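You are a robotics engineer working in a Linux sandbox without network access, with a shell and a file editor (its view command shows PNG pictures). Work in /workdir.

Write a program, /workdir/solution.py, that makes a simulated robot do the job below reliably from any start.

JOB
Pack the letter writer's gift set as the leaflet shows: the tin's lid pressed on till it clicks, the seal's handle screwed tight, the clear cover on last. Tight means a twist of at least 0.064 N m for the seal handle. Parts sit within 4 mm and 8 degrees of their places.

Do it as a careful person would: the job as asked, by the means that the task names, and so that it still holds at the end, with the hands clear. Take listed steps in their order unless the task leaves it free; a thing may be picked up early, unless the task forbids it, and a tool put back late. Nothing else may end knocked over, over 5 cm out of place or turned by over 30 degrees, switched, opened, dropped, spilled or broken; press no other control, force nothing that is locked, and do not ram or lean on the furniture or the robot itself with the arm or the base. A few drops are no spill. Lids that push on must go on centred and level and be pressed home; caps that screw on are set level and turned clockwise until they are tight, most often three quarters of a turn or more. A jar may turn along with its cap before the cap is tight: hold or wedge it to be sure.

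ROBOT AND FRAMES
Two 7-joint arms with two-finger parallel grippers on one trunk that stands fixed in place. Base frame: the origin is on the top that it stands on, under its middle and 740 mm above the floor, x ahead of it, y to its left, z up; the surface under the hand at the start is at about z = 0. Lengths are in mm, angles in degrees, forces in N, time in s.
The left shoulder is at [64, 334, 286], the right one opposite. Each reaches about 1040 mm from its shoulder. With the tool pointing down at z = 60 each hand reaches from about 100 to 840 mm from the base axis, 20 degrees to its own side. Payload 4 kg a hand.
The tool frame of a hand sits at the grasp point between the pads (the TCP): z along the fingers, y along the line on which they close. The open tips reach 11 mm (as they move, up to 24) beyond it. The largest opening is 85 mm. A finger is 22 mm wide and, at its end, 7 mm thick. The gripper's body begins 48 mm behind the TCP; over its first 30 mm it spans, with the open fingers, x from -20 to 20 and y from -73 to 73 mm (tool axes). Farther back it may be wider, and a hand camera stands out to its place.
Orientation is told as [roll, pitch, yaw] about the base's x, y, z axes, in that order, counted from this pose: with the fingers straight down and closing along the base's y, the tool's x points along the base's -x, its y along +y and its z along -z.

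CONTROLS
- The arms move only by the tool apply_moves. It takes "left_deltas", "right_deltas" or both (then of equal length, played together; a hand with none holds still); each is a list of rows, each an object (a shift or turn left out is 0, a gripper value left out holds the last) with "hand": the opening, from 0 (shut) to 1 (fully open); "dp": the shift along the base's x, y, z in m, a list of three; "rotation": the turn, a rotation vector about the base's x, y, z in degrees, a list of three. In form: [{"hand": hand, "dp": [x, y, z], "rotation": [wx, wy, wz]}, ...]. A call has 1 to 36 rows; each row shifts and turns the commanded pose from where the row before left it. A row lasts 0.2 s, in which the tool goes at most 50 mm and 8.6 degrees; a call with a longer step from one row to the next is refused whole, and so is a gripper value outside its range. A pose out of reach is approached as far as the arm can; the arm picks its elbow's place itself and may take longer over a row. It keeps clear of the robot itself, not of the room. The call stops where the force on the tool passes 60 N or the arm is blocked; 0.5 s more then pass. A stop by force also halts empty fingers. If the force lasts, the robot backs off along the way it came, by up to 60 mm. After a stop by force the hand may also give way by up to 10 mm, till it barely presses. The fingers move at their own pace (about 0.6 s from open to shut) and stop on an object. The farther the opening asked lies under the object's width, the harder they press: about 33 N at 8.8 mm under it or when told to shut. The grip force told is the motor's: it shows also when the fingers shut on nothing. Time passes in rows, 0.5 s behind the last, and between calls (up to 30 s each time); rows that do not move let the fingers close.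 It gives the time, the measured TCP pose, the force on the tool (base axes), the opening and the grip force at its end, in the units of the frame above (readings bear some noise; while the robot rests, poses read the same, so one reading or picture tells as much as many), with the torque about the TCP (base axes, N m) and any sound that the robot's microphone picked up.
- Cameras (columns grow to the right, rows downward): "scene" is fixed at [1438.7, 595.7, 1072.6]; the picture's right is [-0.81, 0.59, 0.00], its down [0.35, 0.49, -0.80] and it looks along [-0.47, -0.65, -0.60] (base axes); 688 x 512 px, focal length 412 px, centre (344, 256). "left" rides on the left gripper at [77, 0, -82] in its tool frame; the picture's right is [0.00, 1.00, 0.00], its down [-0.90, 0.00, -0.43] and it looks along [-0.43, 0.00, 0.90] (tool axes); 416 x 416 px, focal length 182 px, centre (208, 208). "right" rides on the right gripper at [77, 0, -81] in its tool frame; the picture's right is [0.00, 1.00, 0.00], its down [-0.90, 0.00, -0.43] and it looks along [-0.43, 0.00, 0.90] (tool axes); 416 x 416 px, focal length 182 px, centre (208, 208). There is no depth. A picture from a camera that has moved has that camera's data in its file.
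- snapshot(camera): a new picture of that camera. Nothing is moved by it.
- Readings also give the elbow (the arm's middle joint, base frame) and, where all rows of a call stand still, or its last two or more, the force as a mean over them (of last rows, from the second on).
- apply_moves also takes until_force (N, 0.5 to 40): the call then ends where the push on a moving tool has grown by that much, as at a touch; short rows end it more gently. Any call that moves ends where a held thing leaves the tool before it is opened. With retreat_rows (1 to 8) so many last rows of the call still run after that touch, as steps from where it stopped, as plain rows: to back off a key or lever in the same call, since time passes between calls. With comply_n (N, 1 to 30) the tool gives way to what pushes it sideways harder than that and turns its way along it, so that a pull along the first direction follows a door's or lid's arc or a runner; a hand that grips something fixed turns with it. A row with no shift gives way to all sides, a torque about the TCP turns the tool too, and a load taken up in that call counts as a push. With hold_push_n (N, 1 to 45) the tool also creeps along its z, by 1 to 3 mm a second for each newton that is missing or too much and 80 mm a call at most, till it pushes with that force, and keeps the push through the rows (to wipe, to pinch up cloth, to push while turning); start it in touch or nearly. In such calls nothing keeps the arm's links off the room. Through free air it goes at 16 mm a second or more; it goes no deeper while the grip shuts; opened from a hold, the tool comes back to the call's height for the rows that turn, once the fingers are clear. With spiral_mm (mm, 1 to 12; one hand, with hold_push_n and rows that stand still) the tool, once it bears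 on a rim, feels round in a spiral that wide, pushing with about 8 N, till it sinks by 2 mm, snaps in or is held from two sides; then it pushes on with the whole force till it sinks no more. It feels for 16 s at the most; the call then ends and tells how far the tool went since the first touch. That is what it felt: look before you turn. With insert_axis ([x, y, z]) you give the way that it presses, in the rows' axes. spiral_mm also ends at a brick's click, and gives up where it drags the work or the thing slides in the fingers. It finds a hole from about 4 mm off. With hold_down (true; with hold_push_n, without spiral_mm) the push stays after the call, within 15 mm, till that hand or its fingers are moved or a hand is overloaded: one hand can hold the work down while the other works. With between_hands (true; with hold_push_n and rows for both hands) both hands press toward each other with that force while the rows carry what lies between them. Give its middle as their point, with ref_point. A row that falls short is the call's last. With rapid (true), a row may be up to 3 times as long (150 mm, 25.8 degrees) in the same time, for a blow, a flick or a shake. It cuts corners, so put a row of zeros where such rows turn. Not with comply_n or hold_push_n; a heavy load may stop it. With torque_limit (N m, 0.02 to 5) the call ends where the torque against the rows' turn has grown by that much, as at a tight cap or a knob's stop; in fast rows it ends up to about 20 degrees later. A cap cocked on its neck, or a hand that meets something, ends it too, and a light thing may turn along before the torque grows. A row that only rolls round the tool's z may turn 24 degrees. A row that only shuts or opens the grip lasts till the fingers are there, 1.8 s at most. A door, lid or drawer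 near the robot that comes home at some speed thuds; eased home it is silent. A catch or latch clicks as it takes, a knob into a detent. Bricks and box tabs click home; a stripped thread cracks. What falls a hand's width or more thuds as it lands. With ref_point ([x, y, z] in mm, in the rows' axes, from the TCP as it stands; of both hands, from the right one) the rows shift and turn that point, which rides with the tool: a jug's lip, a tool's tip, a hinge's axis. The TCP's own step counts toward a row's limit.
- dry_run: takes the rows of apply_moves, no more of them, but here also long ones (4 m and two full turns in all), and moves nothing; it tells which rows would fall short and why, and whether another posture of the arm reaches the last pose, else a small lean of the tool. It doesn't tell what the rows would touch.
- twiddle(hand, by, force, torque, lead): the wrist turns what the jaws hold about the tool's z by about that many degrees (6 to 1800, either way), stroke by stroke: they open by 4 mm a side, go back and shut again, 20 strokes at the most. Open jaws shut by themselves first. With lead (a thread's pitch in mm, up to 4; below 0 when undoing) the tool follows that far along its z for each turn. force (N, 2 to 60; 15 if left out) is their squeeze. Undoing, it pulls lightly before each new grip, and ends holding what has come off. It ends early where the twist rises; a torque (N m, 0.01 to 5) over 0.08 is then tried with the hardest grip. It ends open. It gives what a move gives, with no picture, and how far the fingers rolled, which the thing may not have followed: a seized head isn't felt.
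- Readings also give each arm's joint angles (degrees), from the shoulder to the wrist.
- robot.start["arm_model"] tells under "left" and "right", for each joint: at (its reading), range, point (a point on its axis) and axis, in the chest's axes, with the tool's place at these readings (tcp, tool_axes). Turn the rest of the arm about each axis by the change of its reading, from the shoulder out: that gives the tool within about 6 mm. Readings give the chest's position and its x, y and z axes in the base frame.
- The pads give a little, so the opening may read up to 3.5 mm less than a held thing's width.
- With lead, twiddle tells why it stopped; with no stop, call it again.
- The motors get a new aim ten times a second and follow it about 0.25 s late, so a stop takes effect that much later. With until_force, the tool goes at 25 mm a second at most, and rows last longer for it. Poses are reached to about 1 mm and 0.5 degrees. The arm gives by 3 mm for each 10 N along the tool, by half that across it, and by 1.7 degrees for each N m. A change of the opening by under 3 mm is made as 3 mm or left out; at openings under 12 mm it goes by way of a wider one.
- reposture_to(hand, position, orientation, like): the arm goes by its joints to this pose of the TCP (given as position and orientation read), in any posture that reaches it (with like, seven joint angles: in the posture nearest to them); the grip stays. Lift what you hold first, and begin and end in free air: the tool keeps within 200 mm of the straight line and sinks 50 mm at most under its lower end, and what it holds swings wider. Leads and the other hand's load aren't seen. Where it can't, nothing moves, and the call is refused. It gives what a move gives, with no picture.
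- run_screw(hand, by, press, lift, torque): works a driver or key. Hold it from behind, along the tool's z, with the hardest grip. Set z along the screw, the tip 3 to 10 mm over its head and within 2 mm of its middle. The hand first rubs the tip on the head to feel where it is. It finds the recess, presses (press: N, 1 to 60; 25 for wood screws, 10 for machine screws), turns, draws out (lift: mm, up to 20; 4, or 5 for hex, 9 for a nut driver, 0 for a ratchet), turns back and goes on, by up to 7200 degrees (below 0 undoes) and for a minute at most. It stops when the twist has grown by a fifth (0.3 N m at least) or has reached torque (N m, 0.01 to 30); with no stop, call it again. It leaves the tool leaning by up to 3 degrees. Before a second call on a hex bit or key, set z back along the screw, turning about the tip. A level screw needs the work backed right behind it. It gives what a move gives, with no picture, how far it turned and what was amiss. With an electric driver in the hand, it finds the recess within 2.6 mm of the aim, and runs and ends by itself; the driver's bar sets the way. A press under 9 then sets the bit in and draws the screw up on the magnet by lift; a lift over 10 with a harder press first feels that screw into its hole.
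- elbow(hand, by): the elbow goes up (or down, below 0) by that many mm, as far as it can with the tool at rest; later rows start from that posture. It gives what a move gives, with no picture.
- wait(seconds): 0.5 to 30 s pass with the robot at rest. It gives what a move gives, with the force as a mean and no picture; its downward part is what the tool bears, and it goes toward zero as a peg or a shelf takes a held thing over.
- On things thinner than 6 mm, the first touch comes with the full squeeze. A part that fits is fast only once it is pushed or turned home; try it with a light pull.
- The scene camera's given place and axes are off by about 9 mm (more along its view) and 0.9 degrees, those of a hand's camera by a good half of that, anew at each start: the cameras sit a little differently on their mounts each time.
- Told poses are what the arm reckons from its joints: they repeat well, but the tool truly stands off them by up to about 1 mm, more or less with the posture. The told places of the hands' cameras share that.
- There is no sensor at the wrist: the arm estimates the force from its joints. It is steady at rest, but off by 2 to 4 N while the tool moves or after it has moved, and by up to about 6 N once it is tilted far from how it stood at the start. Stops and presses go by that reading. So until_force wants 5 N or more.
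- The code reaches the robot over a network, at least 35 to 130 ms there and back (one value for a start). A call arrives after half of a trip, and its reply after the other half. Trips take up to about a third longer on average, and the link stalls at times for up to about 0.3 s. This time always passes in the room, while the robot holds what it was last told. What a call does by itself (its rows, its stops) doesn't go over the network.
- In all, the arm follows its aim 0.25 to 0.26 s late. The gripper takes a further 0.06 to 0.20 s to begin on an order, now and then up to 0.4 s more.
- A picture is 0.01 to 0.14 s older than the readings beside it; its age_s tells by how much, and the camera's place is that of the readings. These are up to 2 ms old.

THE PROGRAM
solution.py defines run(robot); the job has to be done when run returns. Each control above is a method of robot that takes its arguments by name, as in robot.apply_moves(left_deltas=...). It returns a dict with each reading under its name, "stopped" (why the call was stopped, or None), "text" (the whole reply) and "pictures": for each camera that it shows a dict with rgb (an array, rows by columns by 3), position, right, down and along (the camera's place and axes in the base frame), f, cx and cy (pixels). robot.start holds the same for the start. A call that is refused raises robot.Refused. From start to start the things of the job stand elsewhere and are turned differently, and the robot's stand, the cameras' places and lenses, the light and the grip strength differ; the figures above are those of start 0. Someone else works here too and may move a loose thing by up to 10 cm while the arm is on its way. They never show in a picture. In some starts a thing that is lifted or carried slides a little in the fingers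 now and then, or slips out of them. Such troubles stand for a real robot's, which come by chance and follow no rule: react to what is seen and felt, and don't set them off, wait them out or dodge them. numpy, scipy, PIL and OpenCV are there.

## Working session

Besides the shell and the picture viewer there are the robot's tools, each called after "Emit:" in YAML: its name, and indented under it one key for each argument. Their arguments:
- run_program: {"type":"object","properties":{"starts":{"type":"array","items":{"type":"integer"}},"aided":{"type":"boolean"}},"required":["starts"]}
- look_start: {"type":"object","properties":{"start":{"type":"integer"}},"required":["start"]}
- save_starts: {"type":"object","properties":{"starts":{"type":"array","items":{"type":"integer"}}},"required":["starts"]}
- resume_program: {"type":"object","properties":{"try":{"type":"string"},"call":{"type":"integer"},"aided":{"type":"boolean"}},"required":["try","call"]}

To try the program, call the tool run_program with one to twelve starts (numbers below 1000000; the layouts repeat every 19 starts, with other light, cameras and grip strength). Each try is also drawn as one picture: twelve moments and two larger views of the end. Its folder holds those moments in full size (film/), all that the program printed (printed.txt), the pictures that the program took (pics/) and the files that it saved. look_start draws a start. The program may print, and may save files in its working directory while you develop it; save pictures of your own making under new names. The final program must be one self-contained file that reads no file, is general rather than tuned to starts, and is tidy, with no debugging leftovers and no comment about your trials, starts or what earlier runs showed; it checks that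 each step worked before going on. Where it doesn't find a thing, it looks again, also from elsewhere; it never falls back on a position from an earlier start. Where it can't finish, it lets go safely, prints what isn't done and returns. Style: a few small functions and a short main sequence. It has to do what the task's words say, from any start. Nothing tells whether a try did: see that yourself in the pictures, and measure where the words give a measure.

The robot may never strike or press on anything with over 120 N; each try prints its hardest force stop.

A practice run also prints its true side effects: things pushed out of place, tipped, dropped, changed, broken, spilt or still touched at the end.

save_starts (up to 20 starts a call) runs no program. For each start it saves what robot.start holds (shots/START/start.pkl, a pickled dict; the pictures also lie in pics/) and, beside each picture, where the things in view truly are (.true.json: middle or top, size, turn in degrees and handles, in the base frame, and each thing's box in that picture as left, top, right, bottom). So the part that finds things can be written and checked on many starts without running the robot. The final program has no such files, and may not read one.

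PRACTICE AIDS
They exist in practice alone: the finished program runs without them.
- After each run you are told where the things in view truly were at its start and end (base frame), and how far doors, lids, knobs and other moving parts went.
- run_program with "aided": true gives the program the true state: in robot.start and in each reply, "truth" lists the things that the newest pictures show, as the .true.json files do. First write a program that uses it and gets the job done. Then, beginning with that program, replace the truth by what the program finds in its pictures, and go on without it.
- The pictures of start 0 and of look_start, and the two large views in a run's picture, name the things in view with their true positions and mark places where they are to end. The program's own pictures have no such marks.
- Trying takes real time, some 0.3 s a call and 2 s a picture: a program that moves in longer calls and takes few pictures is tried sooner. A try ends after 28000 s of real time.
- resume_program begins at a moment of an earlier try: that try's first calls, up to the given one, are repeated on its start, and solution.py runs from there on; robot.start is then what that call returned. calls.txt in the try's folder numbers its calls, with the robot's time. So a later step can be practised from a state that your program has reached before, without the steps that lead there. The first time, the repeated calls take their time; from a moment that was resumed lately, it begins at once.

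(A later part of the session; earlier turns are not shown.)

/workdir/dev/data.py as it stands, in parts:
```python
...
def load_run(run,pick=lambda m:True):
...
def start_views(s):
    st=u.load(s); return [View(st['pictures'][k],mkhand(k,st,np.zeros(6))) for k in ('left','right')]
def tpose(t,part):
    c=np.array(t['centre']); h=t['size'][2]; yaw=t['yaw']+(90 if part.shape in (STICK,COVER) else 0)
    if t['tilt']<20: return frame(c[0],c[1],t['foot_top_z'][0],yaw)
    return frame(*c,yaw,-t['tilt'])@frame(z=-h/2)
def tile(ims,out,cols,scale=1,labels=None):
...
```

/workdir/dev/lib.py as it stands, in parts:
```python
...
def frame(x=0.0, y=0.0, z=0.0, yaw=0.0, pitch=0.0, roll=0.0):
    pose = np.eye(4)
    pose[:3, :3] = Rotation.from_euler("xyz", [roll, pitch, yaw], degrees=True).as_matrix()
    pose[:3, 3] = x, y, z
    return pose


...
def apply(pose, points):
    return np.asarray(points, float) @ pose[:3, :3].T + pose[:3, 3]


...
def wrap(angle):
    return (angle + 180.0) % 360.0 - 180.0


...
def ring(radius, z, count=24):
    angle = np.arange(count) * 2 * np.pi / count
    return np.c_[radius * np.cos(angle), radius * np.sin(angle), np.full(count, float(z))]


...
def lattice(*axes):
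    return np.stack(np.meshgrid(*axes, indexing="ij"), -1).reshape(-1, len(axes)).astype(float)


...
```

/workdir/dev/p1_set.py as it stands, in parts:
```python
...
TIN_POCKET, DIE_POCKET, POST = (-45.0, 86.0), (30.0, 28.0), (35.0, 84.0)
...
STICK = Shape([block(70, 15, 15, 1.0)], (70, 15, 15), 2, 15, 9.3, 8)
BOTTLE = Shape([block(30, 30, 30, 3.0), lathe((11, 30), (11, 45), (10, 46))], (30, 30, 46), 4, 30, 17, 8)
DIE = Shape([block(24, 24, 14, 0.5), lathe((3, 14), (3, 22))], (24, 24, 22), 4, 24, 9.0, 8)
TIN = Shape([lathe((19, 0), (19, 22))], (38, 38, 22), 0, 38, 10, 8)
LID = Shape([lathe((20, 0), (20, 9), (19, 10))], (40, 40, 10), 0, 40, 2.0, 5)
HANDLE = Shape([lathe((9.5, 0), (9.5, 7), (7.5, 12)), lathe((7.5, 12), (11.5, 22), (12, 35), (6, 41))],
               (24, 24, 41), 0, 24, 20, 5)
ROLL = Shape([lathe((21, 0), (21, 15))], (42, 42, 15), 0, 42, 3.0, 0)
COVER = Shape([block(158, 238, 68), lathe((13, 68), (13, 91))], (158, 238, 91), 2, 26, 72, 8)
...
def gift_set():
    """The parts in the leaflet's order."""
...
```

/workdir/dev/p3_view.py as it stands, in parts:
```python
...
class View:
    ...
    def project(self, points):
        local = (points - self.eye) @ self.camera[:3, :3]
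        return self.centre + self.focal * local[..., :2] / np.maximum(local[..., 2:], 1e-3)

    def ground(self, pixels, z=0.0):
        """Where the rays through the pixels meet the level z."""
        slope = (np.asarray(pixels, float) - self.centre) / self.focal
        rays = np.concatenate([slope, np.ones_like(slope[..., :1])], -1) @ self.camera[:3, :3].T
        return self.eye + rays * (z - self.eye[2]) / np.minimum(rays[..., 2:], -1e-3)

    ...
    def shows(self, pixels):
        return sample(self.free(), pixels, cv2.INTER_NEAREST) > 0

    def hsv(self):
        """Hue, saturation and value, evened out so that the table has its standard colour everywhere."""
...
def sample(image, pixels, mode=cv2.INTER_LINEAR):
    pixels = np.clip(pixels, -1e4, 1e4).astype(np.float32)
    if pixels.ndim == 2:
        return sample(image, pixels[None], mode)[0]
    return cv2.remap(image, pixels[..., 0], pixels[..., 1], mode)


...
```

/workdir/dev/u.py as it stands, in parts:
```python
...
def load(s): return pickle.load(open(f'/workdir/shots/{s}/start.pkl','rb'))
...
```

View /workdir/pics/a.png

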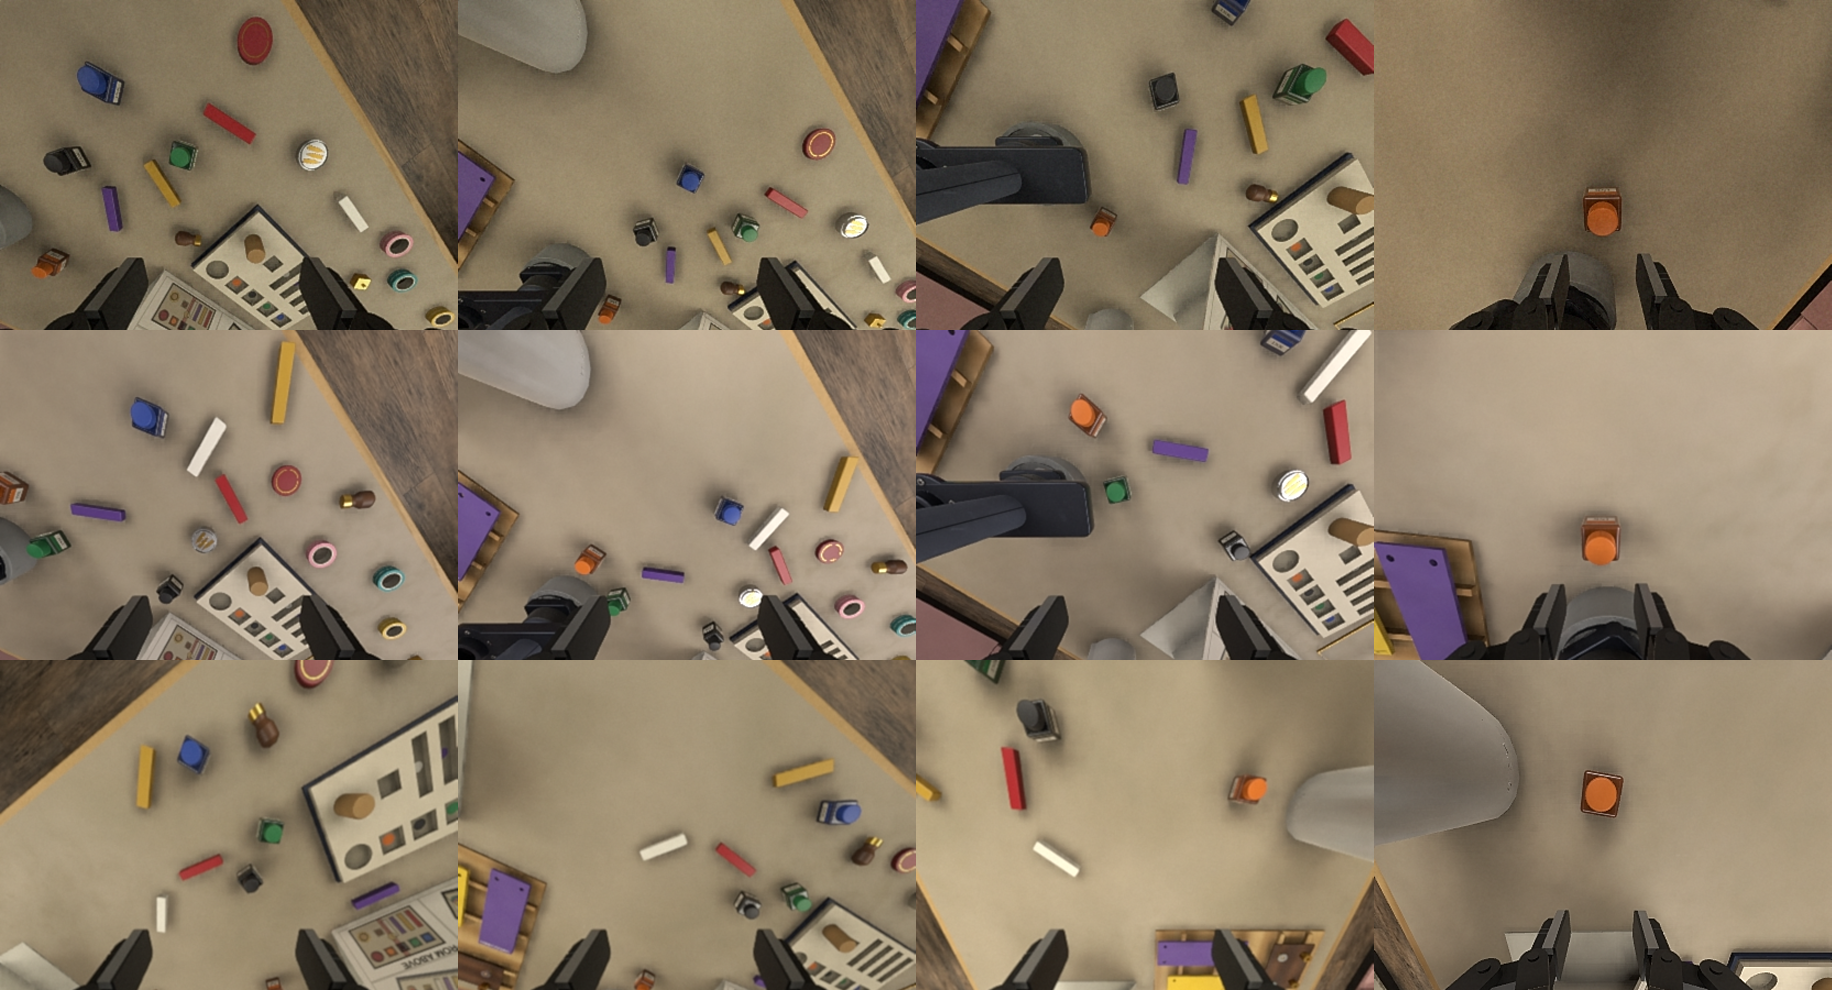

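```bash
cd /workdir/dev; python3 - <<'E'
from data import *
ims=[]
V=load_run('009_start4',lambda m:m['tag'] in('survey','look green ink bottle','pre green ink bottle','pre orange ink bottle','look purple wax stick'))
def draw(v,P,c,im):
    for p in v.project(P):
        if np.abs(p).max()<2000: cv2.circle(im,tuple(int(round(q*2)) for q in p),1,c,-1)
for v in V[3:]:
    print(v.meta['tag'],v.eye.round())
    im=cv2.resize(255*(v.rgb/255)**0.6,None,fx=2,fy=2,interpolation=cv2.INTER_CUBIC)
    draw(v,ring(55,0,60),(255,0,0),im); draw(v,np.linspace([0,0,0],[0,0,200],11),(0,255,0),im)
    for h in ((60,330),(60,-330)): draw(v,ring(47,0,60)+[*h,0],(255,0,0),im)
    ims.append(im[:660])
tile(ims[:6],'a.png',3,0.75)
E
```

```text
survey [214. 229. 298.]
survey [130.  45. 299.]
look purple wax stick [170.  52. 174.]
look green ink bottle [149.  19. 173.]
pre green ink bottle [166.  23. 156.]
pre orange ink bottle [111. 147. 156.]
```

View /workdir/pics/a.png

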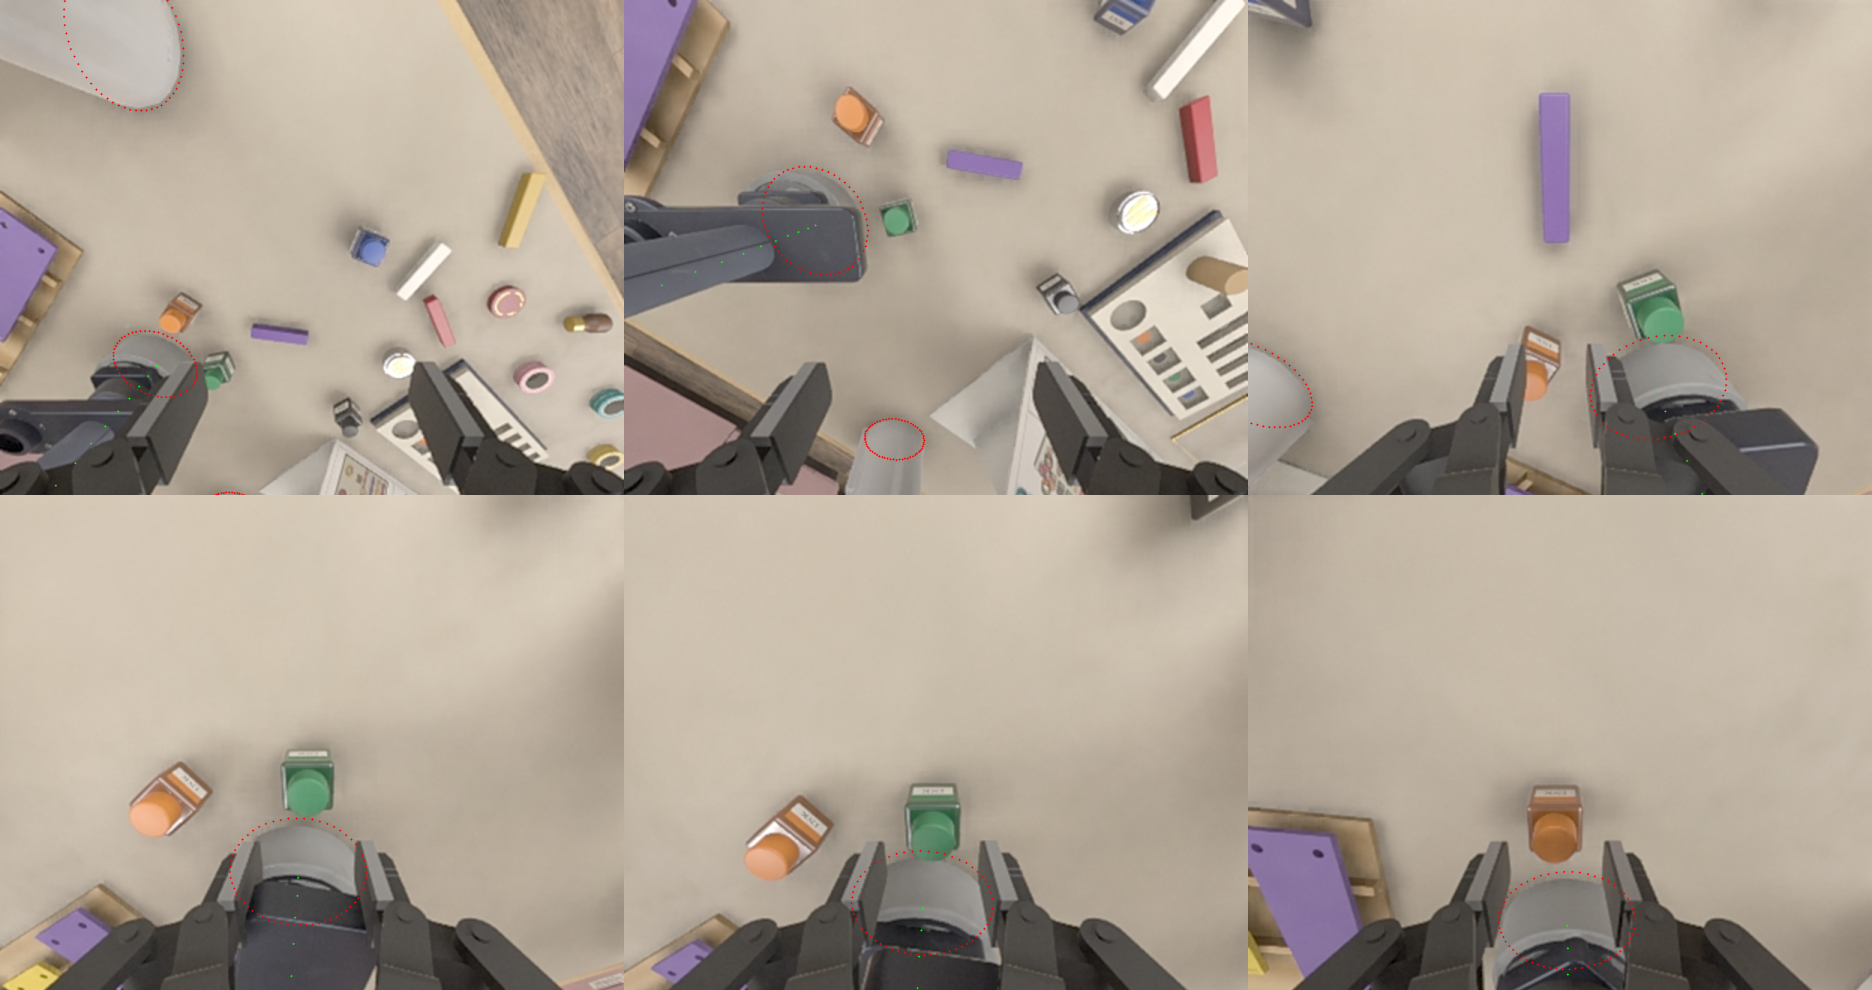

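```bash
cd /workdir/dev; python3 - <<'E'
from data import *
V=load_run('009_start4',lambda m:m['tag'] in('survey','look green ink bottle','pre green ink bottle','pre orange ink bottle','look purple wax stick'))[3:]
for z in (60,80,100,120):
    print(z,V[1].ground([[158.7,138.7],[160,186.7],[0,135]],z)[:,:2].round().tolist(),V[2].ground([[358,273],[380,297]],z)[:,:2].round().tolist(),V[0].ground([[100,268],[0,268]],z)[:,:2].round().tolist())
ims=[]
TR=pickle.load(open('trays.pkl','rb'))
for s in (0,1,3,5,8,13,14,18,12,16):
    T=TR[s]; T=frame(T[0],T[1],0,T[2]) if np.size(T)<9 else T
    v=start_views(s)[0]
    G=lattice(np.arange(-400,300,2),np.arange(200,900,2),[0]).reshape(350,350,3)
    im=sample(v.rgb,v.project(apply(T,G)))
    for y in (500,600,700): im[::4,(y-200)//2]=(255,0,0)
    im[200,::4]=(0,255,0)
    ims.append(im)
tile(ims,'a.png',5,1,labels=(0,1,3,5,8,13,14,18,12,16))
E
```

```text
60 [[67.0, 22.0], [61.0, -40.0], [-129.0, 27.0]] [[35.0, -52.0], [1.0, -77.0]] [[23.0, -6.0], [-154.0, -6.0]]
80 [[72.0, 24.0], [67.0, -33.0], [-107.0, 29.0]] [[59.0, -34.0], [31.0, -55.0]] [[39.0, 14.0], [-123.0, 13.0]]
100 [[78.0, 26.0], [73.0, -26.0], [-86.0, 30.0]] [[83.0, -16.0], [61.0, -32.0]] [[55.0, 33.0], [-92.0, 33.0]]
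120 [[83.0, 28.0], [79.0, -19.0], [-64.0, 32.0]] [[106.0, 3.0], [91.0, -9.0]] [[71.0, 53.0], [-61.0, 53.0]]
```

View /workdir/pics/a.png

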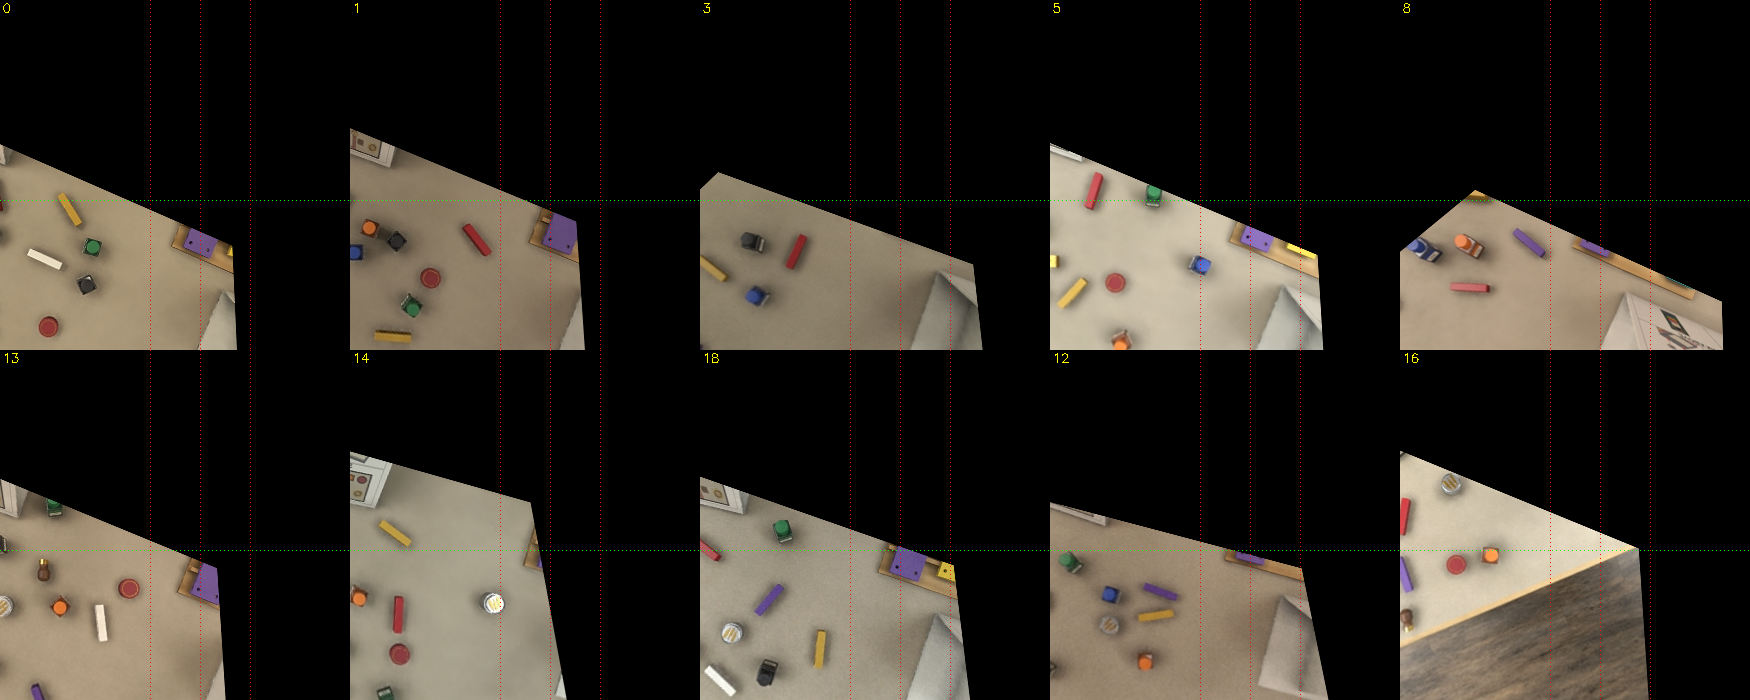

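```bash
cd /workdir/dev; cat > stats.py <<'E'
from data import *
parts=gift_set(); S={}
def add(k,v,P):
    px=v.project(P); ok=v.shows(px)
    if ok.mean()>.9: S.setdefault(k,[]).append(np.median(sample(v.hsv(),px,cv2.INTER_NEAREST)[ok]+[0,0,0],0))
for run in ('008','009_start4','009_start9','009_start15'):
    for v in load_run(run,lambda m:m['tag'].split()[0] in('cal','survey','look','check','pre')):
        for p in parts:
            t=v.meta['truth'].get(p.name)
            if not t or (t['tilt']>10 and p.shape is not HANDLE): continue
            T=tpose(t,p); d=v.eye-T[:3,3]
            if np.linalg.norm(d[:2])>0.9*d[2]: continue
            if v.meta['tag'].endswith('cover') and p.shape is not COVER: continue
            if T[2,3]>8 and p.shape in (DIE,TIN,ROLL): continue
            sh=p.shape; n=p.name
            if sh is STICK: add(n,v,apply(T,lattice(np.arange(-28,29,4),(-3,0,3),[15])))
            if sh is BOTTLE: add(n+' cap',v,apply(T,ring(5,46))); add(n+' body',v,apply(T,lattice((-11.5,11.5),(-11.5,11.5),[30])))
            if sh is DIE: add(n,v,apply(T,ring(7.5,14)))
            if sh is TIN: add(n,v,apply(T,ring(15.5,22))); add('nibs',v,apply(T,lattice((-1,0,1),(-1,0,1),[22])))
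            if sh is LID: add(n,v,apply(T,ring(7,10)))
            if sh is ROLL: add(n,v,apply(T,ring(19,15)))
            if sh is HANDLE:
                add(n,v,apply(T,ring(4,30)))
                if t['tilt']>50: add('ferrule',v,apply(T,ring(4,4)))
            if sh is COVER: add('ribbon',v,apply(T,lattice((-60,-50,-40,40,50,60),(-4,4),[68]))); add('knob',v,apply(T,ring(7,91)))
        if not v.meta['tag'].endswith('cover'):
            add('tray',v,apply(v.tray,lattice([-17],np.arange(-90,60,10),[20]))); add('post',v,apply(v.tray,ring(6,62)+[*POST,0]))
            add('table',v,apply(v.tray,lattice([95],np.arange(-90,100,10),[0])))
for k,a in sorted(S.items()):
    a=np.array(a); h0=np.median(a[:,0]); a[:,0]=h0+wrap(a[:,0]-h0); q=np.percentile(a,[1,10,50,90,99],axis=0)
    print(f'{k:24}{len(a):4} H',q[:,0].round().astype(int),'S',q[:,1].round(2),'V',q[:,2].round(2))
E
python3 stats.py
```

```text
black ink bottle body     53 H [28 32 34 38 40] S [0.11 0.12 0.16 0.21 0.24] V [0.25 0.28 0.4  0.59 0.81]
black ink bottle cap      56 H [24 27 31 34 38] S [0.09 0.1  0.11 0.13 0.14] V [0.35 0.38 0.43 0.6  0.74]
blue ink bottle body      34 H [158 231 237 256 271] S [0.05 0.06 0.19 0.29 0.36] V [0.41 0.46 0.55 0.74 0.85]
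blue ink bottle cap       35 H [226 226 227 230 231] S [0.28 0.36 0.53 0.57 0.59] V [0.58 0.81 0.95 1.02 1.04]
ferrule                   42 H [26 32 39 43 45] S [0.48 0.52 0.64 0.7  0.77] V [0.63 0.72 0.89 1.44 1.58]
gold wax stick            57 H [37 38 39 40 41] S [0.47 0.49 0.64 0.7  0.72] V [1.09 1.2  1.29 1.38 1.43]
green ink bottle body     49 H [ 67  74 103 117 121] S [0.17 0.19 0.26 0.33 0.35] V [0.38 0.46 0.56 0.71 0.83]
green ink bottle cap      49 H [109 118 128 132 133] S [0.24 0.29 0.4  0.49 0.52] V [0.57 0.77 0.83 0.89 0.95]
knob                      17 H [37 38 39 40 40] S [0.72 0.72 0.73 0.75 0.76] V [0.69 0.74 1.02 1.12 1.15]
nib tin                   44 H [35 36 38 40 43] S [0.09 0.1  0.13 0.18 0.21] V [0.72 0.79 0.96 1.27 1.48]
nibs                      47 H [37 37 39 43 58] S [0.27 0.46 0.61 0.68 0.71] V [0.69 0.76 1.03 1.63 1.74]
orange ink bottle body    50 H [21 21 22 23 23] S [0.35 0.51 0.61 0.67 0.72] V [0.63 0.66 0.8  0.95 1.16]
orange ink bottle cap     50 H [21 22 23 24 24] S [0.57 0.64 0.75 0.79 0.8 ] V [1.06 1.35 1.42 1.51 1.55]
pink tape roll            47 H [ -4  -3   3   7 183] S [0.29 0.3  0.31 0.33 0.35] V [1.28 1.35 1.49 1.59 1.68]
post                      93 H [32 32 33 33 33] S [0.48 0.51 0.52 0.53 0.54] V [0.92 1.01 1.07 1.15 1.2 ]
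purple wax stick          54 H [271 272 274 281 290] S [0.19 0.27 0.42 0.47 0.48] V [0.69 0.81 0.87 0.95 1.04]
red wax stick             54 H [-1 -1  1  4  5] S [0.42 0.48 0.66 0.71 0.76] V [0.95 1.05 1.12 1.21 1.27]
ribbon                    11 H [357 357 358 358 358] S [0.69 0.69 0.7  0.72 0.74] V [1.05 1.08 1.16 1.18 1.2 ]
seal die                  25 H [37 38 39 49 58] S [0.24 0.48 0.67 0.7  0.74] V [0.55 0.69 0.98 1.54 1.71]
seal handle               79 H [22 23 24 24 25] S [0.4  0.42 0.47 0.5  0.52] V [0.5  0.57 0.67 0.76 0.81]
table                     74 H [35 36 36 36 37] S [0.26 0.28 0.28 0.28 0.29] V [0.97 0.99 1.01 1.03 1.08]
teal tape roll            22 H [158 160 167 171 172] S [0.28 0.29 0.38 0.47 0.49] V [0.87 0.91 0.96 1.02 1.06]
tin lid                   63 H [-1  0  1  4 73] S [0.38 0.45 0.6  0.63 0.63] V [0.81 0.87 0.91 1.   1.06]
tray                      80 H [36 36 37 37 38] S [0.23 0.24 0.25 0.26 0.26] V [1.19 1.24 1.49 1.6  1.71]
white wax stick           74 H [37 37 38 40 48] S [0.14 0.16 0.17 0.19 0.2 ] V [1.29 1.46 1.59 1.68 1.86]
yellow tape roll          18 H [42 42 43 43 49] S [0.5  0.53 0.61 0.67 0.68] V [1.22 1.31 1.42 1.48 1.49]
```

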